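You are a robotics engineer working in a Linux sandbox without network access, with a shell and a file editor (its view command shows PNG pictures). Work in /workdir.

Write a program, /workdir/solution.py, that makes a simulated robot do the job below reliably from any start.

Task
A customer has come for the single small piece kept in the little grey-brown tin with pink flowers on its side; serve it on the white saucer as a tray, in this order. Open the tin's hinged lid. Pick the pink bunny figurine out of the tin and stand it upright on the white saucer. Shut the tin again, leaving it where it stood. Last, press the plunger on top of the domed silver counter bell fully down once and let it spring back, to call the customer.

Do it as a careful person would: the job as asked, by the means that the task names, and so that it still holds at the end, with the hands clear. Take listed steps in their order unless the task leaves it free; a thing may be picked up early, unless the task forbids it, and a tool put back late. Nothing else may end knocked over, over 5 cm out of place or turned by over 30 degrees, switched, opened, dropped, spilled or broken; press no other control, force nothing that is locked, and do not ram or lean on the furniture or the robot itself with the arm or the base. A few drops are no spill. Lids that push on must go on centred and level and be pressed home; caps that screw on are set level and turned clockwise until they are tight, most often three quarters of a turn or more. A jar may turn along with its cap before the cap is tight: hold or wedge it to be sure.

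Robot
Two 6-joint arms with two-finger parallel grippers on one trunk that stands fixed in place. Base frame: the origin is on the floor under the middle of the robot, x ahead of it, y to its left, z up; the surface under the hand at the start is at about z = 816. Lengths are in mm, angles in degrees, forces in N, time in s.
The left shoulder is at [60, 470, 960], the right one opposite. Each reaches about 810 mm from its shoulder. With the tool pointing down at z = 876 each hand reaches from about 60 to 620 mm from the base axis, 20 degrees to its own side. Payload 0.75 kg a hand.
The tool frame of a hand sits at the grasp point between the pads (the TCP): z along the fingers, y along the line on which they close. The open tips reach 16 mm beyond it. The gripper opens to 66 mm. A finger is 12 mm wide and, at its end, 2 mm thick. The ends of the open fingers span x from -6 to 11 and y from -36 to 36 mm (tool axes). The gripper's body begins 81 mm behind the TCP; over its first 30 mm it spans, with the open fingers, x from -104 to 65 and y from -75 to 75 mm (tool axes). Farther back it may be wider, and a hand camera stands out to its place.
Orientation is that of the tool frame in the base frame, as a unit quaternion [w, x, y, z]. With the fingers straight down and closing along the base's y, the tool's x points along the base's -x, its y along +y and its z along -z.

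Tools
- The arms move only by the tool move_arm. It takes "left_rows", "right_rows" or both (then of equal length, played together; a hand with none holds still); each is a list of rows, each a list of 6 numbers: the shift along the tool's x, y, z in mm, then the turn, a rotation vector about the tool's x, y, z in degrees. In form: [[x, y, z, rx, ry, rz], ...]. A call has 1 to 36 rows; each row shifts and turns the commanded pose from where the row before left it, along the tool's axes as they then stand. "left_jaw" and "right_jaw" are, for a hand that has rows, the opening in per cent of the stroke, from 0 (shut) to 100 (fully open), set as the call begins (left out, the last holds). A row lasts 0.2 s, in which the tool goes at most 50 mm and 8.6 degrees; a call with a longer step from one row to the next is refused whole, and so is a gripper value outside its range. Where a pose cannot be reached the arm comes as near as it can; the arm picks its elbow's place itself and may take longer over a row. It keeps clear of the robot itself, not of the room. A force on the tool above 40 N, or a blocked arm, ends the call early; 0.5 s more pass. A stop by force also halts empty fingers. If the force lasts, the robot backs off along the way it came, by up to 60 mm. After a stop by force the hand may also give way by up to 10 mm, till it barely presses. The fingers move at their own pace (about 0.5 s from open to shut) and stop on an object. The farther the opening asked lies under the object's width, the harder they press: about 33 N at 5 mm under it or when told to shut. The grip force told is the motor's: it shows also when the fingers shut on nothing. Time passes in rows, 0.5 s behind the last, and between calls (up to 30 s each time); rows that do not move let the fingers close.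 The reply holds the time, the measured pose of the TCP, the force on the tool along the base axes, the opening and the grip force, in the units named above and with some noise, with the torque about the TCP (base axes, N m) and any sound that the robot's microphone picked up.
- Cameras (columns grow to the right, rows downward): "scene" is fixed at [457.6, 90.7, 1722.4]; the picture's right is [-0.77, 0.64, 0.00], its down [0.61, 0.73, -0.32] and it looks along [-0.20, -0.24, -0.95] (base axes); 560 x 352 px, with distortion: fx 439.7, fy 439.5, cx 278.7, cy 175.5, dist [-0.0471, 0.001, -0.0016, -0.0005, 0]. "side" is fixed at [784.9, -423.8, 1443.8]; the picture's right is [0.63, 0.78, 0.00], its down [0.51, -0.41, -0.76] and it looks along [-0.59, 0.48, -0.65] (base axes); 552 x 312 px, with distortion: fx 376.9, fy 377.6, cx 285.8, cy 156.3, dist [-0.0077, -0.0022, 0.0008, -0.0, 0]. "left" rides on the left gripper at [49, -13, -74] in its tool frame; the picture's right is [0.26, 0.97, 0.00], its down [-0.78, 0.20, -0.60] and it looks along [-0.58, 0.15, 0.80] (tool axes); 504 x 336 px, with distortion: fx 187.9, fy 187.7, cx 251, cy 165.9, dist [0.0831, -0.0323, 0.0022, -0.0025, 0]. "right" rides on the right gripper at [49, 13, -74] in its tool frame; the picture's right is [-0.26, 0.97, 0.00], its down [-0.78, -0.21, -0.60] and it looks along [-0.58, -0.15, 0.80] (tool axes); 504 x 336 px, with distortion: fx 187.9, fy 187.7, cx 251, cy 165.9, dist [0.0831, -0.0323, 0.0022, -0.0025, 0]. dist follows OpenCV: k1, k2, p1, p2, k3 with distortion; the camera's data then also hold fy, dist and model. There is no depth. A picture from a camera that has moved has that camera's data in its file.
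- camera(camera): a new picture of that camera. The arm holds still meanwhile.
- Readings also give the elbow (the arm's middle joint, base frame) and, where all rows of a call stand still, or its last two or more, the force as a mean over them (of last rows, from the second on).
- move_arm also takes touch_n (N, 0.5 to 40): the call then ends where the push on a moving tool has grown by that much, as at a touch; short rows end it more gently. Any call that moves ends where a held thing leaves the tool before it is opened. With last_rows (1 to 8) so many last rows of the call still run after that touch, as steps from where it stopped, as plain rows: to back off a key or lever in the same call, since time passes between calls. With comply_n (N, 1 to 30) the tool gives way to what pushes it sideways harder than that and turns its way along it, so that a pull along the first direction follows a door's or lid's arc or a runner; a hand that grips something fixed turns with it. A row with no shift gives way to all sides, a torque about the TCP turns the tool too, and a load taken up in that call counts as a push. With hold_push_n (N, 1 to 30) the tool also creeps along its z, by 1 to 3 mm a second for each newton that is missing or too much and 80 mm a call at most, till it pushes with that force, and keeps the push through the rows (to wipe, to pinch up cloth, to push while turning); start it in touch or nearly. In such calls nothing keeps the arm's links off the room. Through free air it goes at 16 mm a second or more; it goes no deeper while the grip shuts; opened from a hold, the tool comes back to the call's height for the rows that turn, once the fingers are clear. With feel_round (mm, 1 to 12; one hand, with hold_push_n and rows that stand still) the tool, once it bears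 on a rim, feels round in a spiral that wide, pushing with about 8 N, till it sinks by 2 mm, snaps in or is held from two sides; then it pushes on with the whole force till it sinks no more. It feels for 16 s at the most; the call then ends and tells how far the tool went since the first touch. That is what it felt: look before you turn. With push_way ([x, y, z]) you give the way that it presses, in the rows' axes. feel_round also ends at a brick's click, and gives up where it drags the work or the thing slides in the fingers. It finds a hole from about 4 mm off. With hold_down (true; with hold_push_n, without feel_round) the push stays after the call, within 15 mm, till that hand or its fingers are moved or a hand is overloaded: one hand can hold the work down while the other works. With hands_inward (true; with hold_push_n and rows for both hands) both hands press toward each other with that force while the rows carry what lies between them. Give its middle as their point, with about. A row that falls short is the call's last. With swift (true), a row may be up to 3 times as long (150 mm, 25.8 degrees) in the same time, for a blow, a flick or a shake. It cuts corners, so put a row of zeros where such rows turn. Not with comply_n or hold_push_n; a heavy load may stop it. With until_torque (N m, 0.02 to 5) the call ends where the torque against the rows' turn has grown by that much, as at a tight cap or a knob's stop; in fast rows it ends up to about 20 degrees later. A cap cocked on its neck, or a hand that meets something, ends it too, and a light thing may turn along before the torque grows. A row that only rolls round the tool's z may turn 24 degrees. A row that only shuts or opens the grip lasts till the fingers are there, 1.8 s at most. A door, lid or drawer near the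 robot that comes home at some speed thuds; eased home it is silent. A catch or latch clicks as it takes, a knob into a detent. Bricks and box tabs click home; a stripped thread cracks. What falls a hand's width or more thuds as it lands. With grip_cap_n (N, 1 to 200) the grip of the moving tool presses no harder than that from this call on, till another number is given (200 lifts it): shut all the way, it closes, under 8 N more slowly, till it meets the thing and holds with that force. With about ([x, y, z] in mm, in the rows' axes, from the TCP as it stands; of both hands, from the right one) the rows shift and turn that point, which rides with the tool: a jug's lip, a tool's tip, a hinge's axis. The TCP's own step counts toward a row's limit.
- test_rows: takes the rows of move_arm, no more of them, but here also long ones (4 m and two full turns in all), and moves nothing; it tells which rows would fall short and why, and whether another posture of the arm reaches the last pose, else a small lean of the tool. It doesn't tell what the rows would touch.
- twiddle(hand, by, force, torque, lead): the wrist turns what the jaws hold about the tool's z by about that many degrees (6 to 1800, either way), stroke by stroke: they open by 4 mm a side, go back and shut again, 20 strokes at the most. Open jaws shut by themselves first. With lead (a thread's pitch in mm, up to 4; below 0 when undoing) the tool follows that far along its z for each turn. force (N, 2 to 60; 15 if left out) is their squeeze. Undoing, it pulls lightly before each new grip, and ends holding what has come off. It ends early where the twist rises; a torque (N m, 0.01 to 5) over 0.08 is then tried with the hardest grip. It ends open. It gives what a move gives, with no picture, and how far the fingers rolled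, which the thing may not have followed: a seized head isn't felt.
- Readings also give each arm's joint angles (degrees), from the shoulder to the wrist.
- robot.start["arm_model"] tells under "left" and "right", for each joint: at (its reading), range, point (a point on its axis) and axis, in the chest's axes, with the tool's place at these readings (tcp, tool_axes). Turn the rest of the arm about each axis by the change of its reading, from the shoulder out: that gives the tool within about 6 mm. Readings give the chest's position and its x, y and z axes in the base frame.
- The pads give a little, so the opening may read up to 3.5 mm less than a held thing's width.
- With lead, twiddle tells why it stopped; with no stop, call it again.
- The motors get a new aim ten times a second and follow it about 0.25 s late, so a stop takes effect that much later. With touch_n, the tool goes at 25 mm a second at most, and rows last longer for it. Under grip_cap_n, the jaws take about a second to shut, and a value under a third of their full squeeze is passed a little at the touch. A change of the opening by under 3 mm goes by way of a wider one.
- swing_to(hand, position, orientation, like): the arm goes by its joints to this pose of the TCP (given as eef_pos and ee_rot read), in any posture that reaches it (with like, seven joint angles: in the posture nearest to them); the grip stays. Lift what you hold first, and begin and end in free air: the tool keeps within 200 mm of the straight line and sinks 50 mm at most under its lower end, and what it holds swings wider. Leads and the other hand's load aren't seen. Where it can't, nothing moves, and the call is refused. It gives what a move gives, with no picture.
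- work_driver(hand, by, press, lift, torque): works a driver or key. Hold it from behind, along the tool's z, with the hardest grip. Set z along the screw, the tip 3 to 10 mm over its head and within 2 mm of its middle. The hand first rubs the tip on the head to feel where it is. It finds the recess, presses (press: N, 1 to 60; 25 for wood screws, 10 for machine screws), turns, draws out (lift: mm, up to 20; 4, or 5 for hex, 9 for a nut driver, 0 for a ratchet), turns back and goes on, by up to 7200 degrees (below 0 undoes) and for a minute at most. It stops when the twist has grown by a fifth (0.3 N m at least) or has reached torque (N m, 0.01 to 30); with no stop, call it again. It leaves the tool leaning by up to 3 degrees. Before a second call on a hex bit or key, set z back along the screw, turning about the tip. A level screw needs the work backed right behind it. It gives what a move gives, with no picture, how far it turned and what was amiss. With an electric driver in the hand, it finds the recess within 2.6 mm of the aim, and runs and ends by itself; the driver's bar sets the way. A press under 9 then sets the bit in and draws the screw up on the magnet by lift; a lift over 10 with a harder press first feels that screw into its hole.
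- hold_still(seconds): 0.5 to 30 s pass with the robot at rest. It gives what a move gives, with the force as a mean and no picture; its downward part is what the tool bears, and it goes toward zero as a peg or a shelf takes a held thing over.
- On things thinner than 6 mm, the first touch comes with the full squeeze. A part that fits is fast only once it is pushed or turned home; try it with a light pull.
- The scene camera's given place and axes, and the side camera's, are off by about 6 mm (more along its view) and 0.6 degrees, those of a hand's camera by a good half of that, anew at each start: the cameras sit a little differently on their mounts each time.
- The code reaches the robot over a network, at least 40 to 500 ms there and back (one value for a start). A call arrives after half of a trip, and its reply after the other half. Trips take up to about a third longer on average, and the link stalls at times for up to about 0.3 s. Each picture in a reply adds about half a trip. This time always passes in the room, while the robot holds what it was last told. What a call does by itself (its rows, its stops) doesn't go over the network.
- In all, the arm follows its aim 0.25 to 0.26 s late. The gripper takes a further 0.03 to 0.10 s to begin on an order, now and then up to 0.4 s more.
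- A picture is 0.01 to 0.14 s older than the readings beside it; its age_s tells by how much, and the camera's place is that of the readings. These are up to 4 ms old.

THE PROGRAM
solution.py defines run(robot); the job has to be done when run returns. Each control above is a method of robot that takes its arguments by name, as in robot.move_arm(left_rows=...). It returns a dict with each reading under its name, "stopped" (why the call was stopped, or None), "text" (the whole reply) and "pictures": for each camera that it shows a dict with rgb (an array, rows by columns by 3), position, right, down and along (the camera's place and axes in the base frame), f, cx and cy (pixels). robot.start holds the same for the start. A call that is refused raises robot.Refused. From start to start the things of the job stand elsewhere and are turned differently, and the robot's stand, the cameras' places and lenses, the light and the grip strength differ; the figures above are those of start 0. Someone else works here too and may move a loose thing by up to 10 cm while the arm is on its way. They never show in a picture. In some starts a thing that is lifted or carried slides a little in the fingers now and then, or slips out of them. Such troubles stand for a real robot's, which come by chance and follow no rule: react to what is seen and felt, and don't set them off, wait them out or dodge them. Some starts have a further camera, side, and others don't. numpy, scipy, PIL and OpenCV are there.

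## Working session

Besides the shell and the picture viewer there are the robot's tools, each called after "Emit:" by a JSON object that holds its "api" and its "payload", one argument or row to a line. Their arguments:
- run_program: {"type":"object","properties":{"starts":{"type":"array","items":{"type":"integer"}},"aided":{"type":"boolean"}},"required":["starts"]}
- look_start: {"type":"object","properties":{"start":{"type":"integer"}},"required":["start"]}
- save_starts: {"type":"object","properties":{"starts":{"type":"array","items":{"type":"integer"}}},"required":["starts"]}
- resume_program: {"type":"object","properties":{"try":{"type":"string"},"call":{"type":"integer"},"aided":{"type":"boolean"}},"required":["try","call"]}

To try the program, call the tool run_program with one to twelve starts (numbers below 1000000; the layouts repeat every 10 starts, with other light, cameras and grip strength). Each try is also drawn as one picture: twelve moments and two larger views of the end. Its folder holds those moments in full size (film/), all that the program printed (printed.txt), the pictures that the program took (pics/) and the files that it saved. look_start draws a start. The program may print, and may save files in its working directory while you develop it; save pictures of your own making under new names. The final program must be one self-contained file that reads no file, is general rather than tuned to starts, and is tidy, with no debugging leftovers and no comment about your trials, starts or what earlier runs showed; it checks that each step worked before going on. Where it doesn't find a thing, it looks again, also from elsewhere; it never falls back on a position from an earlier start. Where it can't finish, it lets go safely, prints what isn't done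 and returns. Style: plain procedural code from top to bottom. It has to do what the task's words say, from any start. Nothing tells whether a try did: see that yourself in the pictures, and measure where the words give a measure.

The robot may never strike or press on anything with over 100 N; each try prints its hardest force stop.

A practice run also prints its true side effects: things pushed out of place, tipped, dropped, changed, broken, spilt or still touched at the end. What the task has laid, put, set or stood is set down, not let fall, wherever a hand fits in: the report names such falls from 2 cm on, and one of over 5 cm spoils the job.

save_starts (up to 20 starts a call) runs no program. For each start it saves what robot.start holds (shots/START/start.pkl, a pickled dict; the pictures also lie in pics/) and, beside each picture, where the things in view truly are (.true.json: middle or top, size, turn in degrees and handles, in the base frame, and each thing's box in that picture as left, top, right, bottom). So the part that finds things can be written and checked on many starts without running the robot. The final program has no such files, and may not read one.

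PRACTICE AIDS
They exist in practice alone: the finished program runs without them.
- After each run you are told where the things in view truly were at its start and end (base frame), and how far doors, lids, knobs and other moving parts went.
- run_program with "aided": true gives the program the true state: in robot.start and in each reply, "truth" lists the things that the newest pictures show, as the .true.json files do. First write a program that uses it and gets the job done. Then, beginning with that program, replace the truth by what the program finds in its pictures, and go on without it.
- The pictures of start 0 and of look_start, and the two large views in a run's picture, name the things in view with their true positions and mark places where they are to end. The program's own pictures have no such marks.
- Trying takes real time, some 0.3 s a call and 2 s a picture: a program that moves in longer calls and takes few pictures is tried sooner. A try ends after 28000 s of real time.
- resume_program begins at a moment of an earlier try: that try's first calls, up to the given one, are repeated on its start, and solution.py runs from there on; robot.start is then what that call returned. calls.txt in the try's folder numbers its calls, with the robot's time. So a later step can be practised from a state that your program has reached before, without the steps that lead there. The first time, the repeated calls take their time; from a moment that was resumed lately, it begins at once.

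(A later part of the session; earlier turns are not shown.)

Emit:
{"api": "run_program", "payload": {
  "starts": [142,160,161,164,165,168,169,173],
  "aided": true
}}

```text
start 142: the program ran to its end; ended at 489 s after 157 calls; force stops 0; side effects: none; picture: runs/033_start142/film.png
truly, at the start (base frame, mm): floral tin lid middle [420.0, -50.0, 884.0], turned to -0.0 degrees (shut 0.0, open 100.0); saucer middle [337.0, -232.0, 826.0], turned 149.0 degrees; bell plunger middle [380.0, 120.0, 873.0], slid to -0.0 (shut 0.0, open 6.0); counter bell middle [380.0, 120.0, 839.0], turned -90.0 degrees; floral tin middle [419.0, -50.0, 846.0], turned -90.0 degrees; rubber price stamp middle [540.0, -190.0, 855.0], turned -90.0 degrees; pad of price tickets middle [555.0, -300.0, 821.0], turned -90.0 degrees; piggy bank middle [618.0, 104.0, 874.0], turned -70.0 degrees; ink pad middle [544.0, -445.0, 823.0], turned -90.0 degrees; tag drawer middle [397.0, 42.0, 706.0], slid to 0.0 (shut 0.0, open 340.0); dip dish middle [580.0, -70.0, 831.0], turned -90.0 degrees; ink pad lid middle [616.0, -445.0, 819.0], turned to 180.0 degrees (shut 0.0, open 180.0); ball of wrapping paper middle [680.0, -184.0, 830.0]; coin middle [672.0, -85.0, 817.0], turned 50.0 degrees; kitchen scale tare button middle [714.0, -385.0, 835.0], slid to -0.0 (shut 0.0, open 2.0); coin middle [685.0, -20.0, 817.0], turned -90.0 degrees
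truly, at the end (base frame, mm): floral tin lid middle [424.0, -55.0, 884.0], turned to -0.0 degrees (shut 0.0, open 100.0); pink bunny figurine middle [343.0, -229.0, 850.0], turned -92.0 degrees; saucer middle [337.0, -232.0, 826.0], turned 149.0 degrees; bell plunger middle [380.0, 120.0, 873.0], slid to -0.0 (shut 0.0, open 6.0); ink pad middle [544.0, -445.0, 823.0], turned -90.0 degrees; sponge middle [560.0, -570.0, 832.0]; cloth drawer middle [397.0, -562.0, 706.0], slid to 0.0 (shut 0.0, open 340.0); pad of price tickets middle [555.0, -300.0, 821.0], turned -90.0 degrees; ink pad lid middle [616.0, -445.0, 819.0], turned to 180.0 degrees (shut 0.0, open 180.0); counter bell middle [380.0, 120.0, 839.0], turned -90.0 degrees
truly, parts that move: floral tin lid turns from 0 (shut) to 100 (open) degrees: -0 at the start, -0 to 90.8 on the way, -0 at the end; bell plunger slides from 0 (shut) to 6 (open) mm: -0 at the start, -0 to 6 on the way, -0 at the end; tag drawer slides from 0 (shut) to 340 (open) mm: 0 at the start, 0 to 0 on the way, 0 at the end; ink pad lid turns from 0 (shut) to 180 (open) degrees: 180 at the start, 180 to 180 on the way, 180 at the end; kitchen scale tare button slides from 0 (shut) to 2 (open) mm: -0 at the start, -0 to -0 on the way, -0 at the end; cloth drawer slides from 0 (shut) to 340 (open) mm: 0 at the start, 0 to 0 on the way, 0 at the end
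47 Trouble: dropped on purpose.

start 160: the program ran to its end; ended at 406 s after 125 calls; force stops 0; side effects: none; picture: runs/033_start160/film.png
truly, at the start (base frame, mm): floral tin lid middle [420.0, -50.0, 884.0], turned to -0.0 degrees (shut 0.0, open 100.0); saucer middle [326.0, -228.0, 826.0], turned 171.0 degrees; bell plunger middle [380.0, 120.0, 873.0], slid to -0.0 (shut 0.0, open 6.0); counter bell middle [380.0, 120.0, 839.0], turned -90.0 degrees; floral tin middle [419.0, -50.0, 846.0], turned -90.0 degrees; rubber price stamp middle [540.0, -190.0, 855.0], turned -90.0 degrees; pad of price tickets middle [555.0, -300.0, 821.0], turned -90.0 degrees; tag drawer middle [397.0, 42.0, 706.0], slid to 0.0 (shut 0.0, open 340.0); ink pad middle [544.0, -445.0, 823.0], turned -90.0 degrees; dip dish middle [580.0, -70.0, 831.0], turned -90.0 degrees; piggy bank middle [618.0, 104.0, 874.0], turned -70.0 degrees; ball of wrapping paper middle [680.0, -184.0, 830.0]; ink pad lid middle [616.0, -445.0, 819.0], turned to 180.0 degrees (shut 0.0, open 180.0)
truly, at the end (base frame, mm): floral tin lid middle [422.0, -51.0, 884.0], turned to -0.0 degrees (shut 0.0, open 100.0); pink bunny figurine middle [328.0, -228.0, 850.0], turned 13.0 degrees; saucer middle [326.0, -228.0, 826.0], turned 171.0 degrees; bell plunger middle [380.0, 120.0, 873.0], slid to -0.0 (shut 0.0, open 6.0); ink pad middle [544.0, -445.0, 823.0], turned -90.0 degrees; sponge middle [560.0, -570.0, 832.0]; cloth drawer middle [397.0, -562.0, 706.0], slid to 0.0 (shut 0.0, open 340.0); pad of price tickets middle [555.0, -300.0, 821.0], turned -90.0 degrees; ink pad lid middle [616.0, -445.0, 819.0], turned to 180.0 degrees (shut 0.0, open 180.0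); counter bell middle [380.0, 120.0, 839.0], turned -90.0 degrees
truly, parts that move: floral tin lid turns from 0 (shut) to 100 (open) degrees: -0 at the start, -0 to 99 on the way, -0 at the end; bell plunger slides from 0 (shut) to 6 (open) mm: -0 at the start, -0 to 6 on the way, -0 at the end; tag drawer slides from 0 (shut) to 340 (open) mm: 0 at the start, 0 to 0 on the way, 0 at the end; ink pad lid turns from 0 (shut) to 180 (open) degrees: 180 at the start, 180 to 180 on the way, 180 at the end; cloth drawer slides from 0 (shut) to 340 (open) mm: 0 at the start, 0 to 0 on the way, 0 at the end; kitchen scale tare button slides from 0 (shut) to 2 (open) mm: -0 at the start, -0 to -0 on the way, -0 at the end
48 Trouble: dropped on purpose.

start 161: the program ran to its end; ended at 477 s after 157 calls; force stops 0; side effects: none; picture: runs/033_start161/film.png
truly, at the start (base frame, mm): floral tin lid middle [470.0, 50.0, 884.0], turned to -0.0 degrees (shut 0.0, open 100.0); saucer middle [409.0, -228.0, 826.0], turned -4.0 degrees; bell plunger middle [430.0, 220.0, 873.0], slid to -0.0 (shut 0.0, open 6.0); counter bell middle [430.0, 220.0, 839.0], turned -90.0 degrees; floral tin middle [469.0, 50.0, 846.0], turned -90.0 degrees; rubber price stamp middle [590.0, -90.0, 855.0], turned -90.0 degrees; tag drawer middle [447.0, 142.0, 706.0], slid to 0.0 (shut 0.0, open 340.0); pad of price tickets middle [605.0, -200.0, 821.0], turned -90.0 degrees
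truly, at the end (base frame, mm): floral tin lid middle [470.0, 53.0, 884.0], turned to -0.0 degrees (shut 0.0, open 100.0); pink bunny figurine middle [413.0, -228.0, 850.0], turned 41.0 degrees; saucer middle [409.0, -229.0, 826.0], turned -3.0 degrees; bell plunger middle [431.0, 220.0, 873.0], slid to -0.0 (shut 0.0, open 6.0); counter bell middle [431.0, 220.0, 839.0], turned -90.0 degrees; cloth drawer middle [447.0, -462.0, 706.0], slid to 0.0 (shut 0.0, open 340.0); sponge middle [610.0, -470.0, 832.0]; ink pad middle [594.0, -345.0, 823.0], turned -90.0 degrees; cash box catch middle [569.0, -742.0, 854.0], turned to 0.0 degrees (shut 0.0, open 90.0)
truly, parts that move: floral tin lid turns from 0 (shut) to 100 (open) degrees: -0 at the start, -0 to 97.6 on the way, -0 at the end; bell plunger slides from 0 (shut) to 6 (open) mm: -0 at the start, -0 to 6 on the way, -0 at the end; tag drawer slides from 0 (shut) to 340 (open) mm: 0 at the start, 0 to 0 on the way, 0 at the end; cloth drawer slides from 0 (shut) to 340 (open) mm: 0 at the start, 0 to 0 on the way, 0 at the end; ink pad lid turns from 0 (shut) to 180 (open) degrees: 180 at the start, 180 to 180 on the way, 180 at the end; kitchen scale tare button slides from 0 (shut) to 2 (open) mm: -0 at the start, -0 to -0 on the way, -0 at the end; cash box catch turns from 0 (shut) to 90 (open) degrees: 0 at the start, 0 to 0 on the way, 0 at the end
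85 Trouble: dropped on purpose.

start 164: the program ran to its end; ended at 543 s after 182 calls; force stops 0; side effects: none; picture: runs/033_start164/film.png
truly, at the start (base frame, mm): floral tin lid middle [420.0, -50.0, 884.0], turned to -0.0 degrees (shut 0.0, open 100.0); saucer middle [369.0, -224.0, 826.0], turned 152.0 degrees; bell plunger middle [380.0, 120.0, 873.0], slid to -0.0 (shut 0.0, open 6.0); floral tin middle [419.0, -50.0, 846.0], turned -90.0 degrees; counter bell middle [380.0, 120.0, 839.0], turned -90.0 degrees; rubber price stamp middle [540.0, -190.0, 855.0], turned -90.0 degrees; pad of price tickets middle [555.0, -300.0, 821.0], turned -90.0 degrees; dip dish middle [580.0, -70.0, 831.0], turned -90.0 degrees; tag drawer middle [397.0, 42.0, 706.0], slid to 0.0 (shut 0.0, open 340.0); piggy bank middle [618.0, 104.0, 874.0], turned -70.0 degrees; ink pad middle [544.0, -445.0, 823.0], turned -90.0 degrees; ball of wrapping paper middle [680.0, -184.0, 830.0]; coin middle [672.0, -85.0, 817.0], turned 50.0 degrees
truly, at the end (base frame, mm): floral tin lid middle [418.0, -50.0, 884.0], turned to -0.0 degrees (shut 0.0, open 100.0); pink bunny figurine middle [384.0, -211.0, 850.0], turned 145.0 degrees; saucer middle [379.0, -217.0, 826.0], turned 150.0 degrees; bell plunger middle [380.0, 120.0, 873.0], slid to -0.0 (shut 0.0, open 6.0); ink pad middle [544.0, -445.0, 823.0], turned -90.0 degrees; sponge middle [560.0, -570.0, 832.0]; cloth drawer middle [397.0, -562.0, 706.0], slid to 0.0 (shut 0.0, open 340.0); pad of price tickets middle [555.0, -300.0, 821.0], turned -90.0 degrees; ink pad lid middle [616.0, -445.0, 819.0], turned to 180.0 degrees (shut 0.0, open 180.0); counter bell middle [380.0, 120.0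, 839.0], turned -90.0 degrees
truly, parts that move: floral tin lid turns from 0 (shut) to 100 (open) degrees: -0 at the start, -0 to 99.3 on the way, -0 at the end; bell plunger slides from 0 (shut) to 6 (open) mm: -0 at the start, -0 to 6 on the way, -0 at the end; tag drawer slides from 0 (shut) to 340 (open) mm: 0 at the start, 0 to 0 on the way, 0 at the end; cloth drawer slides from 0 (shut) to 340 (open) mm: 0 at the start, 0 to 0 on the way, 0 at the end; ink pad lid turns from 0 (shut) to 180 (open) degrees: 180 at the start, 180 to 180 on the way, 180 at the end; kitchen scale tare button slides from 0 (shut) to 2 (open) mm: -0 at the start, -0 to -0 on the way, -0 at the end
50 Trouble: dropped on purpose.

start 165: the program ran to its end; ended at 512 s after 156 calls; force stops 0; side effects: none; picture: runs/033_start165/film.png
truly, at the start (base frame, mm): floral tin lid middle [470.0, 0.0, 884.0], turned to -0.0 degrees (shut 0.0, open 100.0); saucer middle [418.0, -221.0, 826.0], turned 168.0 degrees; bell plunger middle [430.0, 170.0, 873.0], slid to -0.0 (shut 0.0, open 6.0); counter bell middle [430.0, 170.0, 839.0], turned -90.0 degrees; floral tin middle [469.0, 0.0, 846.0], turned -90.0 degrees; rubber price stamp middle [590.0, -140.0, 855.0], turned -90.0 degrees; tag drawer middle [447.0, 92.0, 706.0], slid to 0.0 (shut 0.0, open 340.0); piggy bank middle [668.0, 154.0, 874.0], turned -70.0 degrees; pad of price tickets middle [605.0, -250.0, 821.0], turned -90.0 degrees; dip dish middle [630.0, -20.0, 831.0], turned -90.0 degrees; ink pad middle [594.0, -395.0, 823.0], turned -90.0 degrees
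truly, at the end (base frame, mm): floral tin lid middle [467.0, 1.0, 884.0], turned to -0.0 degrees (shut 0.0, open 100.0); pink bunny figurine middle [418.0, -221.0, 850.0], turned 40.0 degrees; saucer middle [415.0, -222.0, 826.0], turned 168.0 degrees; bell plunger middle [430.0, 170.0, 873.0], slid to -0.0 (shut 0.0, open 6.0); cloth drawer middle [447.0, -512.0, 706.0], slid to 0.0 (shut 0.0, open 340.0); counter bell middle [430.0, 170.0, 839.0], turned -90.0 degrees; ink pad middle [594.0, -395.0, 823.0], turned -90.0 degrees; sponge middle [610.0, -520.0, 832.0]
truly, parts that move: floral tin lid turns from 0 (shut) to 100 (open) degrees: -0 at the start, -0 to 95.6 on the way, -0 at the end; bell plunger slides from 0 (shut) to 6 (open) mm: -0 at the start, -0 to 6 on the way, -0 at the end; tag drawer slides from 0 (shut) to 340 (open) mm: 0 at the start, 0 to 0 on the way, 0 at the end; cloth drawer slides from 0 (shut) to 340 (open) mm: 0 at the start, 0 to 0 on the way, 0 at the end; ink pad lid turns from 0 (shut) to 180 (open) degrees: 180 at the start, 180 to 180 on the way, 180 at the end; kitchen scale tare button slides from 0 (shut) to 2 (open) mm: -0 at the start, -0 to -0 on the way, -0 at the end
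47 Trouble: dropped on purpose.

start 168: the program ran to its end; ended at 483 s after 154 calls; force stops 0; side effects: none; picture: runs/033_start168/film.png
truly, at the start (base frame, mm): floral tin lid middle [420.0, 0.0, 884.0], turned to -0.0 degrees (shut 0.0, open 100.0); saucer middle [330.0, -213.0, 826.0], turned -127.0 degrees; bell plunger middle [380.0, 170.0, 873.0], slid to -0.0 (shut 0.0, open 6.0); counter bell middle [380.0, 170.0, 839.0], turned -90.0 degrees; floral tin middle [419.0, 0.0, 846.0], turned -90.0 degrees; rubber price stamp middle [540.0, -140.0, 855.0], turned -90.0 degrees; piggy bank middle [618.0, 154.0, 874.0], turned -70.0 degrees; pad of price tickets middle [555.0, -250.0, 821.0], turned -90.0 degrees; tag drawer middle [397.0, 92.0, 706.0], slid to 0.0 (shut 0.0, open 340.0); dip dish middle [580.0, -20.0, 831.0], turned -90.0 degrees; ball of wrapping paper middle [680.0, -134.0, 830.0]; ink pad middle [544.0, -395.0, 823.0], turned -90.0 degrees; coin middle [672.0, -35.0, 817.0], turned 50.0 degrees; coin middle [685.0, 30.0, 817.0], turned -90.0 degrees; coin middle [700.0, -5.0, 817.0], turned -20.0 degrees
truly, at the end (base frame, mm): floral tin lid middle [417.0, -1.0, 884.0], turned to -0.0 degrees (shut 0.0, open 100.0); pink bunny figurine middle [332.0, -207.0, 850.0], turned 142.0 degrees; saucer middle [330.0, -213.0, 826.0], turned -127.0 degrees; bell plunger middle [380.0, 170.0, 873.0], slid to -0.0 (shut 0.0, open 6.0); sponge middle [560.0, -520.0, 832.0]; ink pad middle [544.0, -395.0, 823.0], turned -90.0 degrees; cloth drawer middle [397.0, -512.0, 706.0], slid to 0.0 (shut 0.0, open 340.0); counter bell middle [380.0, 170.0, 839.0], turned -90.0 degrees; ink pad lid middle [616.0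, -395.0, 819.0], turned to 180.0 degrees (shut 0.0, open 180.0); pad of price tickets middle [555.0, -250.0, 821.0], turned -90.0 degrees; cash box catch middle [519.0, -792.0, 854.0], turned to 0.0 degrees (shut 0.0, open 90.0)
truly, parts that move: floral tin lid turns from 0 (shut) to 100 (open) degrees: -0 at the start, -0 to 98.5 on the way, -0 at the end; bell plunger slides from 0 (shut) to 6 (open) mm: -0 at the start, -0 to 6 on the way, -0 at the end; tag drawer slides from 0 (shut) to 340 (open) mm: 0 at the start, 0 to 0 on the way, 0 at the end; cloth drawer slides from 0 (shut) to 340 (open) mm: 0 at the start, 0 to 0 on the way, 0 at the end; ink pad lid turns from 0 (shut) to 180 (open) degrees: 180 at the start, 180 to 180 on the way, 180 at the end; cash box lid turns from 0 (shut) to 100 (open) degrees: -0 at the start, -0 to -0 on the way, -0 at the end; kitchen scale tare button slides from 0 (shut) to 2 (open) mm: -0 at the start, -0 to -0 on the way, -0 at the end; cash box catch turns from 0 (shut) to 90 (open) degrees: 0 at the start, 0 to 0 on the way, 0 at the end
53 Trouble: dropped on purpose.

start 169: the program ran to its end; ended at 515 s after 163 calls; force stops 0; side effects: none; picture: runs/033_start169/film.png
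truly, at the start (base frame, mm): floral tin lid middle [470.0, 0.0, 884.0], turned to -0.0 degrees (shut 0.0, open 100.0); saucer middle [421.0, -254.0, 826.0], turned 13.0 degrees; bell plunger middle [430.0, 170.0, 873.0], slid to -0.0 (shut 0.0, open 6.0); counter bell middle [430.0, 170.0, 839.0], turned -90.0 degrees; floral tin middle [469.0, 0.0, 846.0], turned -90.0 degrees; tag drawer middle [447.0, 92.0, 706.0], slid to 0.0 (shut 0.0, open 340.0); rubber price stamp middle [590.0, -140.0, 855.0], turned -90.0 degrees; piggy bank middle [668.0, 154.0, 874.0], turned -70.0 degrees; pad of price tickets middle [605.0, -250.0, 821.0], turned -90.0 degrees; dip dish middle [630.0, -20.0, 831.0], turned -90.0 degrees; ink pad middle [594.0, -395.0, 823.0], turned -90.0 degrees
truly, at the end (base frame, mm): floral tin lid middle [468.0, 0.0, 884.0], turned to -0.0 degrees (shut 0.0, open 100.0); pink bunny figurine middle [418.0, -254.0, 850.0], turned 41.0 degrees; saucer middle [421.0, -254.0, 826.0], turned 13.0 degrees; bell plunger middle [430.0, 170.0, 873.0], slid to -0.0 (shut 0.0, open 6.0); cloth drawer middle [447.0, -512.0, 706.0], slid to 0.0 (shut 0.0, open 340.0); sponge middle [610.0, -520.0, 832.0]; ink pad middle [594.0, -395.0, 823.0], turned -90.0 degrees; counter bell middle [430.0, 170.0, 839.0], turned -90.0 degrees
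truly, parts that move: floral tin lid turns from 0 (shut) to 100 (open) degrees: -0 at the start, -0 to 96.9 on the way, -0 at the end; bell plunger slides from 0 (shut) to 6 (open) mm: -0 at the start, -0 to 6 on the way, -0 at the end; tag drawer slides from 0 (shut) to 340 (open) mm: 0 at the start, 0 to 0 on the way, 0 at the end; cloth drawer slides from 0 (shut) to 340 (open) mm: 0 at the start, 0 to 0 on the way, 0 at the end; ink pad lid turns from 0 (shut) to 180 (open) degrees: 180 at the start, 180 to 180 on the way, 180 at the end; kitchen scale tare button slides from 0 (shut) to 2 (open) mm: -0 at the start, -0 to -0 on the way, -0 at the end
90 Trouble: dropped on purpose.

start 173: the program ran to its end; ended at 446 s after 148 calls; force stops 0; side effects: none; picture: runs/033_start173/film.png
truly, at the start (base frame, mm): floral tin lid middle [420.0, 0.0, 884.0], turned to -0.0 degrees (shut 0.0, open 100.0); saucer middle [367.0, -286.0, 826.0], turned 123.0 degrees; bell plunger middle [380.0, 170.0, 873.0], slid to -0.0 (shut 0.0, open 6.0); counter bell middle [380.0, 170.0, 839.0], turned -90.0 degrees; floral tin middle [419.0, 0.0, 846.0], turned -90.0 degrees; rubber price stamp middle [540.0, -140.0, 855.0], turned -90.0 degrees; pad of price tickets middle [555.0, -250.0, 821.0], turned -90.0 degrees; dip dish middle [580.0, -20.0, 831.0], turned -90.0 degrees; piggy bank middle [618.0, 154.0, 874.0], turned -70.0 degrees; tag drawer middle [397.0, 92.0, 706.0], slid to 0.0 (shut 0.0, open 340.0); ink pad middle [544.0, -395.0, 823.0], turned -90.0 degrees; ball of wrapping paper middle [680.0, -134.0, 830.0]; coin middle [672.0, -35.0, 817.0], turned 50.0 degrees; coin middle [685.0, 30.0, 817.0], turned -90.0 degrees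; coin middle [700.0, -5.0, 817.0], turned -20.0 degrees; ink pad lid middle [616.0, -395.0, 819.0], turned to 180.0 degrees (shut 0.0, open 180.0)
truly, at the end (base frame, mm): floral tin lid middle [421.0, 2.0, 884.0], turned to -0.0 degrees (shut 0.0, open 100.0); pink bunny figurine middle [372.0, -291.0, 850.0], turned 42.0 degrees; saucer middle [367.0, -287.0, 826.0], turned 123.0 degrees; bell plunger middle [380.0, 170.0, 873.0], slid to -0.0 (shut 0.0, open 6.0); sponge middle [560.0, -520.0, 832.0]; ink pad middle [544.0, -395.0, 823.0], turned -90.0 degrees; cloth drawer middle [397.0, -512.0, 706.0], slid to 0.0 (shut 0.0, open 340.0); counter bell middle [380.0, 170.0, 839.0], turned -90.0 degrees; ink pad lid middle [616.0, -395.0, 819.0], turned to 180.0 degrees (shut 0.0, open 180.0); pad of price tickets middle [555.0, -250.0, 821.0], turned -90.0 degrees
truly, parts that move: floral tin lid turns from 0 (shut) to 100 (open) degrees: -0 at the start, -0 to 97 on the way, -0 at the end; bell plunger slides from 0 (shut) to 6 (open) mm: -0 at the start, -0 to 6 on the way, -0 at the end; tag drawer slides from 0 (shut) to 340 (open) mm: 0 at the start, 0 to 0 on the way, 0 at the end; ink pad lid turns from 0 (shut) to 180 (open) degrees: 180 at the start, 180 to 180 on the way, 180 at the end; cloth drawer slides from 0 (shut) to 340 (open) mm: 0 at the start, 0 to 0 on the way, 0 at the end; cash box catch turns from 0 (shut) to 90 (open) degrees: 0 at the start, 0 to 0 on the way, 0 at the end; cash box lid turns from 0 (shut) to 100 (open) degrees: -0 at the start, -0 to -0 on the way, -0 at the end
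49 Trouble: dropped on purpose.
```

```bash
cd /workdir && ls && cat mk.sh && cp -r parts old/parts5 && wc -l parts/* && ls runs 2>/dev/null | tail
```

```text
__pycache__
an1.pkl
an1.py
an2.py
an3.py
an4.py
best.pkl
bunfit.py
bunny.npy
bunny2.npy
cands.pkl
col.py
cr.py
dev.py
dq.pkl
drop.py
ds.py
ds2.py
ds3.py
ds4.py
ds5.py
ds6.py
ds7.py
e1.py
e2.py
e3.py
ed.py
ex1.py
ex2.py
ex3.py
ex4.py
ex5.py
ex6.py
ex7.py
ex8.py
ex9.py
fing.pkl
fing.py
fing2.py
fing3.pkl
fing3.py
h0.py
kin_test.py
lg.sh
lg2.sh
mk.sh
mkres.py
mont.py
o.txt
o1.txt
o2.txt
off.pkl
old
parts
pics
play.py
play2.py
res.py
rp.py
runs
shapefit.py
shots
show.py
sim.py
sm.py
solution.py
st.py
start0
summ.py
sv.py
tile.py
tl1.py
tp1.py
ts1.py
ts2.py
tv1.py
tv2.py
tv3.py
tv4.py
tv5.py
ty.py
viz
z1.py
z2.py
z3.py
z4.py
z5.py
z6.py
z7.py
z8.py
#!/bin/bash
# mk.sh [extra.py] : dev build with logging;  mk.sh final : the plain program
cd /workdir
if [ "$1" = final ]; then cat parts/[0-9]*.py | grep -v '# DEV$' > solution.py; else cat parts/[0-9]*.py $1 parts/dev.py > solution.py; fi
python3 -m py_compile solution.py
   42 parts/00_head.py
  159 parts/05_shapes.py
  211 parts/10_motion.py
  122 parts/20_vision.py
  103 parts/25_look.py
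  157 parts/30_find.py
  103 parts/40_lid.py
  424 parts/50_bunny.py
   96 parts/60_bell.py
   46 parts/dev.py
 1463 total
031_start142
032_start142
033_start142
033_start160
033_start161
033_start164
033_start165
033_start168
033_start169
033_start173
```

```bash
cd /workdir && ./mk.sh final && sed -n 1,420p solution.py
```

```text
"""Serves the bunny figurine from the floral tin on the saucer, shuts the tin and rings the counter bell."""
import cv2
import numpy as np
from scipy.spatial.transform import Rotation

X, Y, Z = np.eye(3)
DOWN = np.diag([-1.0, 1.0, -1.0])


class Trouble(Exception):
    """A step has gone wrong, but may be tried again."""


class Impasse(Trouble):
    """A step cannot be done at all."""


# ---------------------------------------------------------------- geometry

def turn(axis, degrees=1.0):
    return Rotation.from_rotvec(np.asarray(axis, float) * degrees, degrees=True).as_matrix()


def turn_vector(R):
    return Rotation.from_matrix(R).as_rotvec(degrees=True)


def length(v):
    return float(np.linalg.norm(v))


def unit(vectors):
    return vectors / np.linalg.norm(vectors, axis=-1, keepdims=True)


def ramp(value, zero, one):
    return np.clip((value - zero) / (one - zero), 0, 1)


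def pitched(degrees):
    """The fingers closing along y and pointing so far from straight down toward x."""
    return turn(Y, -degrees) @ DOWN


# ---------------------------------------------------------------- the shapes of the things
# A pose is [x, y, z of the foot's middle, tilt about x, tilt about y, turn, the lid's angle].
# The x axis of the tin and of the bunny points to the back.
# An edge is a row of five vectors: a point, the step to the next one, the way to its lighter side,
# and the normals of the two faces that meet in it.

TABLE = 816.0
TIN_HALF = np.array([19.6, 52.1])
TIN_FLOOR, TIN_RIM, TIN_TOP, TIN_WALL = 4.0, 60.0, 71.2, 1.6
HINGE = np.array([20.4, 0.0, 59.1])
LID_SHUT, LID_AJAR, LID_OPEN = 2.5, 24.0, 89.0      # degrees up to which it is shut, from which it is ajar and open
SAUCER_RADII, SAUCER_HEIGHTS = (30.0, 75.2, 76.0), (6.0, 19.0, 0.0)
PLUNGER_TOP, PLUNGER_TRAVEL = 60.0, 6.0
BUNNY_PARTS = np.array([    # ellipsoids: middle, radii, tilt about x and y
    [0.0, 0.0, 9.9, 12.9, 12.7, 12.1, 0.0, 0.0],            # belly
    [0.0, 0.0, 16.7, 11.0, 11.1, 11.6, 0.0, 0.0],           # waist
    [-0.3, 0.0, 23.8, 9.4, 9.5, 12.3, 0.0, 0.0],            # chest
    [-1.3, 0.0, 44.9, 10.2, 11.8, 10.1, 0.0, 0.0],          # head
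    [-8.9, 0.0, 42.2, 5.1, 4.6, 4.9, 0.0, 0.0],             # snout
    [-13.2, 0.0, 20.8, 5.7, 5.2, 6.9, 0.0, 0.0],            # paws
    [-0.2, 13.7, 38.3, 4.9, 2.6, 13.5, 12.0, 0.0],          # ears
    [-0.2, -13.7, 38.3, 4.9, 2.6, 13.5, -12.0, 0.0],
    [-8.4, 6.1, 26.4, 3.3, 3.5, 12.2, -33.3, 50.3],         # arms
    [-8.4, -6.1, 26.4, 3.3, 3.5, 12.2, 33.3, 50.3]])
BUNNY_MIDDLE, BUNNY_EARS, BUNNY_HEAD = 27 * Z, 31 * Z, 42 * Z
BUNNY_COLOUR = np.array([0.16, 0.11, 0.05])         # against the counter: log red over green, green over blue, brightness


def frame(pose):
    return pose[:3], turn([pose[3], pose[4], 0]) @ turn(Z, pose[5])


def pose_of(origin, R):
    tilt = turn_vector(righting(R).T)
    return np.r_[origin, tilt[:2], turn_vector(righting(R) @ R)[2], 0]


def righting(R):
    """The least turn that makes the z axis of R point up."""
    axis = np.cross(R[:, 2], Z)
    return turn(axis / (length(axis) + 1e-12), np.degrees(np.arctan2(length(axis), R[2, 2])))


def point_of(pose, point):
    origin, R = frame(pose)
    return origin + R @ point


def seen_from(pose, points):
    origin, R = frame(pose)
    return (points - origin) @ R


def placed(edges, origin, R):
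    edges = edges @ R.T
    edges[:, 0] += origin
    return edges


def stretch(a, b, lighter, faces=(Z, -Z), spacing=4.0):
    """Edges along a straight line; with opposite faces they show from every side."""
    count = max(1, round(length(b - a) / spacing))
    step = (b - a) / count
    return [[a + step * (i + 0.5), step, lighter, *faces] for i in range(count)]


def sides(half, chamfer):
    """Start, end and outward normal of each side of a rectangle with cut corners."""
    (a, b), c = half, chamfer
    corners = np.array([[a, c - b, 0], [a, b - c, 0], [a - c, b, 0], [c - a, b, 0]])
    corners = np.vstack([corners, -corners])
    return [(p, q, np.cross(q - p, Z) / length(q - p)) for p, q in zip(corners, np.roll(corners, -1, 0))]


def case(low, high, hinged=None):
    """The outer edges of a piece of the tin, but for the one at the back at the height `hinged`."""
    edges, walls = [], sides(TIN_HALF, 3.2)
    for (a, b, out), (_, _, before) in zip(walls, walls[-1:] + walls):
        edges += stretch(a + low * Z, a + high * Z, out + before, (out, before))
        for height, face in ((low, -Z), (high, Z)):
            if height != hinged or out[0] < 0.5:
                edges += stretch(a + height * Z, b + height * Z, out + face, (out, face))
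    return edges


def lip(inset, height, lighter):
    """The edge at which the tin's front borders on its dark inside."""
    middle = np.array([inset - TIN_HALF[0], 0, height])
    return stretch(middle - 46 * Y, middle + 46 * Y, lighter)


def ring(radius, height, lighter, slope=None):
    """A level circle, lighter outside (1) or inside (-1); with a slope it is the foot of a wall that may hide it."""
    edges = []
    for angle in np.linspace(0, 360, round(radius * 1.5), endpoint=False):
        out = turn(Z, angle) @ X
        faces = (Z, -Z) if slope is None else (out + slope * Z, -Z)
        edges.append([radius * out + height * Z, 4.2 * np.cross(Z, out), lighter * out, *faces])
    return edges


SHUT_EDGES = np.array(case(0.9, TIN_TOP))
BODY_EDGES = np.array(case(0.9, TIN_RIM, TIN_RIM) + lip(TIN_WALL, TIN_RIM, -X - 0.5 * Z))
LID_EDGES = np.array(case(TIN_RIM + 0.7, TIN_TOP, TIN_RIM + 0.7) + lip(0.4, TIN_RIM + 0.7, Z))
SAUCER_EDGES = np.array(ring(SAUCER_RADII[1], SAUCER_HEIGHTS[1], -1))
BELL_EDGES = np.array(ring(43.7, 0.0, 1, 0.25) + ring(37.5, 15.8, -1, 0.25))
BUNNY_AXES = np.array([turn([part[6], part[7], 0]) * part[3:6] for part in BUNNY_PARTS])


def open_tin_shape(pose, eye):
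    """Edges, and the boxes (origin, axes, foot, top) that may hide them."""
    origin, R = frame(pose)
    swung = R @ turn(Y, pose[6])
    lid = origin + R @ HINGE - swung @ HINGE, swung
    return (np.vstack([placed(BODY_EDGES, origin, R), placed(LID_EDGES, *lid)]),
            [(origin, R, 0, TIN_RIM), (*lid, TIN_RIM + 1, TIN_TOP)])


def bunny_shape(pose, eye, lighter=1):
    """The outlines of the bunny's parts as seen from the eye; they do not show where they overlap another part."""
    origin, R = frame(pose)
    eye, shrink = (eye - origin) @ R, np.linalg.inv(BUNNY_AXES)
    eyes = np.einsum('kij,kj->ki', shrink, eye - BUNNY_PARTS[:, :3])[:, None]
    distances = np.linalg.norm(eyes, axis=2, keepdims=True)
    first = unit(np.cross(eyes, [0.3, 0.9, 0.1]))
    angles = np.linspace(0, 2 * np.pi, 28, endpoint=False)[:, None]
    outward = np.cos(angles) * first + np.sin(angles) * np.cross(unit(eyes), first)
    rim = eyes / distances ** 2 + outward * np.sqrt(1 - 1 / distances ** 2)
    points = (BUNNY_PARTS[:, None, :3] + rim @ BUNNY_AXES.transpose(0, 2, 1)).reshape(-1, 3)
    steps = (np.cross(unit(eyes), outward) @ BUNNY_AXES.transpose(0, 2, 1)).reshape(-1, 3) * angles[1]
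    rays = unit((points - eye) @ shrink.transpose(0, 2, 1))
    covered = (np.linalg.norm(np.cross(rays, eyes), axis=2) < 0.999).any(0)
    points[:, 2] = np.maximum(points[:, 2], 0)
    facing = unit(eye - points)
    edges = np.stack([points, steps, lighter * unit(rim @ shrink).reshape(-1, 3), facing,
                      np.where(covered[:, None], facing, -facing)], 1)
    return placed(edges, origin, R), []


def rigid(edges):
    return lambda pose, eye: (placed(edges, *frame(pose)), [])


# `likeness` rates the step in log brightness and log warmth from an edge's darker side to its lighter one.
TIN = {'name': 'tin', 'shape': rigid(SHUT_EDGES), 'margin': 6.0,
       'likeness': lambda light, warm: ramp(light, 0.0, 0.15) * ramp(-warm, 0.03, 0.12) * ramp(-warm, 0.7, 0.45)}
SAUCER = {'name': 'saucer', 'shape': rigid(SAUCER_EDGES), 'margin': 8.0,
          'likeness': lambda light, warm: ramp(light, 0.03, 0.14) * ramp(np.abs(warm), 0.25, 0.12)}
BELL = {'name': 'bell', 'shape': rigid(BELL_EDGES), 'margin': 3.5,
        'likeness': lambda light, warm: ramp(light, 0.15, 0.6) * ramp(np.abs(warm), 0.5, 0.25)}
BUNNY = {'shape': bunny_shape, 'margin': 2.0, 'likeness': lambda light, warm: ramp(-warm, 0.08, 0.22)}
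BUNNY_IN_TIN = {'shape': lambda pose, eye: bunny_shape(pose, eye, -1), 'margin': 2.0,
                'likeness': lambda light, warm: ramp(light, 0.1, 0.4)}


def model_at(thing, lid):
    return dict(thing, shape=open_tin_shape) if lid > LID_SHUT else thing


# ---------------------------------------------------------------- moving the arms

JOINTS = [0, 1, 3, 4, 5, 6]                                 # the readings that belong to joints which turn
HAND_LENGTH = 200.0                                         # from the wrist to the grasp point
EASY_REACH, REACH, FULL_REACH = 565.0, 580.0, 598.0         # of the wrist; near the full one, friction reads as a great force
PLAY = np.array([0.15, 0.35, 0.35, 0.13, 0.18, 0.15])       # degrees by which friction makes a joint trail its command
PLAY_BY_REACH = np.array([0, 0.0015, 0, 0, 0, 0])           # and by how much more for each mm that the arm reaches out
OFFSET_SPREAD = np.array([2.0, 1.5, 2.0, 4.0, 3.0, 3.5])    # degrees by which a joint may lie from its reading
TIP_FRONT = np.array([10.0, 0.0, 16.0])                     # points midway between the fingers, in the tool's axes
TIP_MIDDLE = np.array([3.0, 0.0, 16.0])
FINGER_BACK = np.array([-4.5, 0.0, 9.0])
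WRIST = np.array([0.0, 0.0, -HAND_LENGTH])
STROKE = 66.0


def make_arm(robot, name):
    model = robot.start['arm_model'][name]
    chest, origin = np.array(robot.start['chest axes']).T, np.array(robot.start['chest position'])
    arm = {'robot': robot, 'name': name, 'side': 1 if name == 'left' else -1,
           'at': np.array(model['at'])[JOINTS], 'range': np.array(model['range'])[JOINTS],
           'points': np.array(model['point'])[JOINTS] @ chest.T + origin,
           'axes': unit(np.array(model['axis'])[JOINTS] @ chest.T),
           'tcp': chest @ model['tcp'] + origin,
           'tool': Rotation.from_matrix(chest @ np.array(model['tool_axes']).T).as_matrix(),
           'slack': np.zeros(6), 'offset': np.zeros(6), 'calibrated': False, 'load': None, 'clicked': False}
    take_readings(arm, robot.start)
    picture = robot.start['pictures'][name]
    arm['camera_axes'] = arm['R'].T @ camera_axes(picture)
    arm['camera_told'] = arm['camera_place'] = arm['R'].T @ (picture['position'] - arm['p'])
    sway = forward(arm, arm['q'])[2][:3] / 8
    arm['information'] = np.diag(1 / OFFSET_SPREAD ** 2) + sway.T @ sway
    return arm


def forward(arm, q):
    """Place, axes and Jacobian of the tool at these joint angles."""
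    R, t, points, axes = np.eye(3), np.zeros(3), [], []
    turns = Rotation.from_rotvec(arm['axes'] * (q - arm['at'])[:, None], degrees=True).as_matrix()
    for point, axis, Q in zip(arm['points'], arm['axes'], turns):
        points.append(R @ point + t)
        axes.append(R @ axis)
        t, R = t + R @ (point - Q @ point), R @ Q
    p = R @ arm['tcp'] + t
    return p, R @ arm['tool'], np.vstack([np.radians(np.cross(axes, p - np.array(points))).T, np.transpose(axes)])


def inverse(arm, p, R, q):
    """The joint angles near q that give this pose."""
    for _ in range(40):
        p1, R1, jacobian = forward(arm, q)
        miss = np.r_[p - p1, turn_vector(R @ R1.T)]
        if length(miss) < 0.01:
            return q
        step = np.linalg.lstsq(jacobian, miss, rcond=None)[0]
        q = q + step * min(1.0, 15 / np.abs(step).max())
    raise Trouble(f"the {arm['name']} arm does not reach {np.round(p)}")


def posture(arm, p, R):
    """The joint angles for this pose with the elbow up and the wrist bent down, as at the start."""
    q, first = arm['at'], arm['tcp'] + arm['tool'] @ WRIST
    for share in (0.25, 0.5, 0.75, 1):
        turned = turn(turn_vector(righting(-R).T), share) @ DOWN if share < 1 else R
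        q = inverse(arm, first + share * (p + R @ WRIST - first) - turned @ WRIST, turned, q)
    return (q + 180) % 360 - 180


def within_limits(arm, q, spare):
    """Whether the joints are clear of their ends, and the wrist is bent enough to turn every way."""
    return bool(np.all((q > arm['range'][:, 0] + spare) & (q < arm['range'][:, 1] - spare))) and q[4] > 5 + 3 * spare


def stretch_of(arm, p, R):
    return length(p + R @ WRIST - arm['points'][1])


def reaches(arm, p, R, reach=REACH):
    try:
        return stretch_of(arm, p, R) <= reach and within_limits(arm, posture(arm, p, R) - arm['offset'], 5)
    except Trouble:
        return False


def leaned(arm, point, R, held=np.zeros(3)):
    """The pose that puts the tool's point `held` at this point, leaning from R no more than the reach asks."""
    axis = unit(np.cross(point - arm['points'][1], Z))
    for reach in (EASY_REACH, FULL_REACH):
        for lean in sorted(range(-40, 62, 2), key=abs):
            tilted = turn(axis, lean) @ R
            if tilted[2, 2] < -0.3 and reaches(arm, point - tilted @ held, tilted, reach):
                return point - tilted @ held, tilted
    raise Trouble(f"the {arm['name']} arm does not reach {np.round(point)}")


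def update_pose(arm):
    """Where the tool truly is: the joints' readings plus the offsets that the hand's pictures have shown."""
    arm['p'], arm['R'], _ = forward(arm, arm['q'] + arm['offset'])


def take_readings(arm, reply):
    name = arm['name']
    w, x, y, z = reply[name + '_ee_rot']
    arm['q'] = inverse(arm, np.array(reply[name + '_eef_pos']), Rotation.from_quat([x, y, z, w]).as_matrix(),
                       np.array(reply[name + '_joint angles'])[JOINTS])
    update_pose(arm)
    arm['gap'], arm['squeeze'] = reply[name + '_finger_gap'], reply[name + '_gripper_force']
    arm['force'] = np.array(reply[name + '_ft_force'])
    arm['clicked'] |= 'click' in reply.get('text', '')
    if arm['gap'] < 15:
        arm['load'] = None


def follow(arm, poses, gap, rest, **options):
    """Leads the tool through the poses in one call, taking up each joint's play in the way that it turns.

    The slack, from -1 to 1, tells where in its play a joint's command lies.
    """
    play = PLAY + PLAY_BY_REACH * length((arm['p'] + arm['R'] @ WRIST - arm['points'][1])[:2])
    q, turned_at, slack, rows = arm['q'], arm['q'], arm['slack'], []
    p0, R0, _ = forward(arm, q + slack * play)
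    for p, R in poses:
        goal = inverse(arm, p, R, q + arm['offset']) - arm['offset']
        if not within_limits(arm, goal, 0):
            raise Trouble(f"the {arm['name']} arm has no good posture for {np.round(p)}")
        turning = np.abs(goal - q) > 0.07
        turned_at = np.where(turning & ((goal - q) * slack < 0), q, turned_at)
        slack, q = np.where(turning, np.sign(goal - q), slack), np.where(turning, goal, q)
        p1, R1, _ = forward(arm, q + slack * play)
        rows.append([float(v) for v in (*(R0.T @ (p1 - p0)), *turn_vector(R0.T @ R1))])
        p0, R0 = p1, R1
    options[arm['name'] + '_rows'] = rows + [[0.0] * 6] * rest
    if gap is not None:
        options[arm['name'] + '_jaw'] = 100 * float(gap) / STROKE
    reply = arm['robot'].move_arm(**options)
    take_readings(arm, reply)
    dragged = (np.abs(slack) == 1) & ((arm['q'] - turned_at) * slack > 0.3)
    arm['slack'] = np.where(dragged, slack, np.clip(slack + (q - arm['q']) / play, -1, 1))
    return reply


def lead(arm, poses, gap=None, rest=1, **options):
    """Follows any number of poses.

    It gives up if the arm is stopped, but goes on a few times where the arm is so stretched that friction may do that.
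    """
    loaded, stops = arm['load'] is not None, 0
    while True:
        reply, passed = follow(arm, poses[:34], gap, rest, **options), 34
        if loaded and arm['load'] is None:
            raise Trouble('the bunny slipped out of the fingers')
        if reply['stopped'] or 'out of reach' in reply['text']:
            arm['slack'], stops = np.zeros(6), stops + 1
            if not (poses and reply['stopped'] and stops < 4 and stretch_of(arm, arm['p'], arm['R']) > EASY_REACH):
                raise Trouble(f"the {arm['name']} arm was stopped: {reply['stopped'] or 'out of reach'}")
            passed = np.argmin([length(p - arm['p']) + length(turn_vector(R @ arm['R'].T)) for p, R in poses[:34]])
        poses = poses[passed:]
        if not poses:
            return


def line(arm, p, R, speed):
    """Poses that take the tool straight to its place, at most `speed` mm a row and eased at both ends.

    Where the wrist would get out of reach on the way, the line bends toward the shoulder.
    """
    now, goal, shoulder = arm['q'] + arm['offset'], posture(arm, p, R), arm['points'][1]
    reach = max(EASY_REACH, stretch_of(arm, arm['p'], arm['R']), stretch_of(arm, p, R))
    span = max(length(p - arm['p']), length(turn_vector(R @ arm['R'].T)) * 6, np.abs(goal - now)[3:].max() * 5)
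    count = int(max(1, np.ceil(1.6 * span / speed), np.ceil(np.sqrt(span) * 0.8)))
    poses = []
    for share in (1 - np.cos(np.pi * np.arange(1, count + 1) / count)) / 2:
        place, turned = arm['p'] + share * (p - arm['p']), forward(arm, now + share * (goal - now))[1]
        wrist = place + turned @ WRIST - shoulder
        beyond = max(0, 1 - np.sqrt(reach ** 2 - wrist[2] ** 2) / length(wrist[:2]))
        poses.append((place - beyond * wrist * [1, 1, 0], turned))
    return poses


def go(arm, p, R, speed=30, within=np.inf, gap=None):
    """Moves to a pose, and corrects till the tool is within so many mm of it."""
    lead(arm, line(arm, p, R, speed), gap)
    for _ in range(4):
        if length(arm['p'] - p) < within:
            break
        lead(arm, line(arm, p, R, speed))


def grip(arm, force):
    lead(arm, [], 0, 4, grip_cap_n=force)


def let_go(arm, gap):
    arm['load'] = None
    lead(arm, [], gap, 4)
    lead(arm, [], gap, 1, grip_cap_n=200)


def feel_down(arm, depth, step=2.5):
    """Lowers the tool a step at a time, by `depth` at most; tells whether something held it up."""
    p, R = arm['p'], arm['R']
    for _ in range(int(depth / step) + 3):
        before = arm['p'][2]
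        lead(arm, [(np.r_[p[:2], before - step * share], R) for share in (0.5, 1)])
        if before - arm['p'][2] < 0.6 * step and arm['force'][2] > 9:
            return True
        if arm['p'][2] < p[2] - depth:
            break
    return False

# ---------------------------------------------------------------- finding shapes in pictures

def camera_axes(picture):
    return Rotation.from_matrix(np.column_stack([picture['right'], picture['down'], picture['along']])).as_matrix()


def make_view(picture):
    rgb = cv2.GaussianBlur(np.asarray(picture['rgb'], np.float32), (0, 0), 0.8) + 4
```

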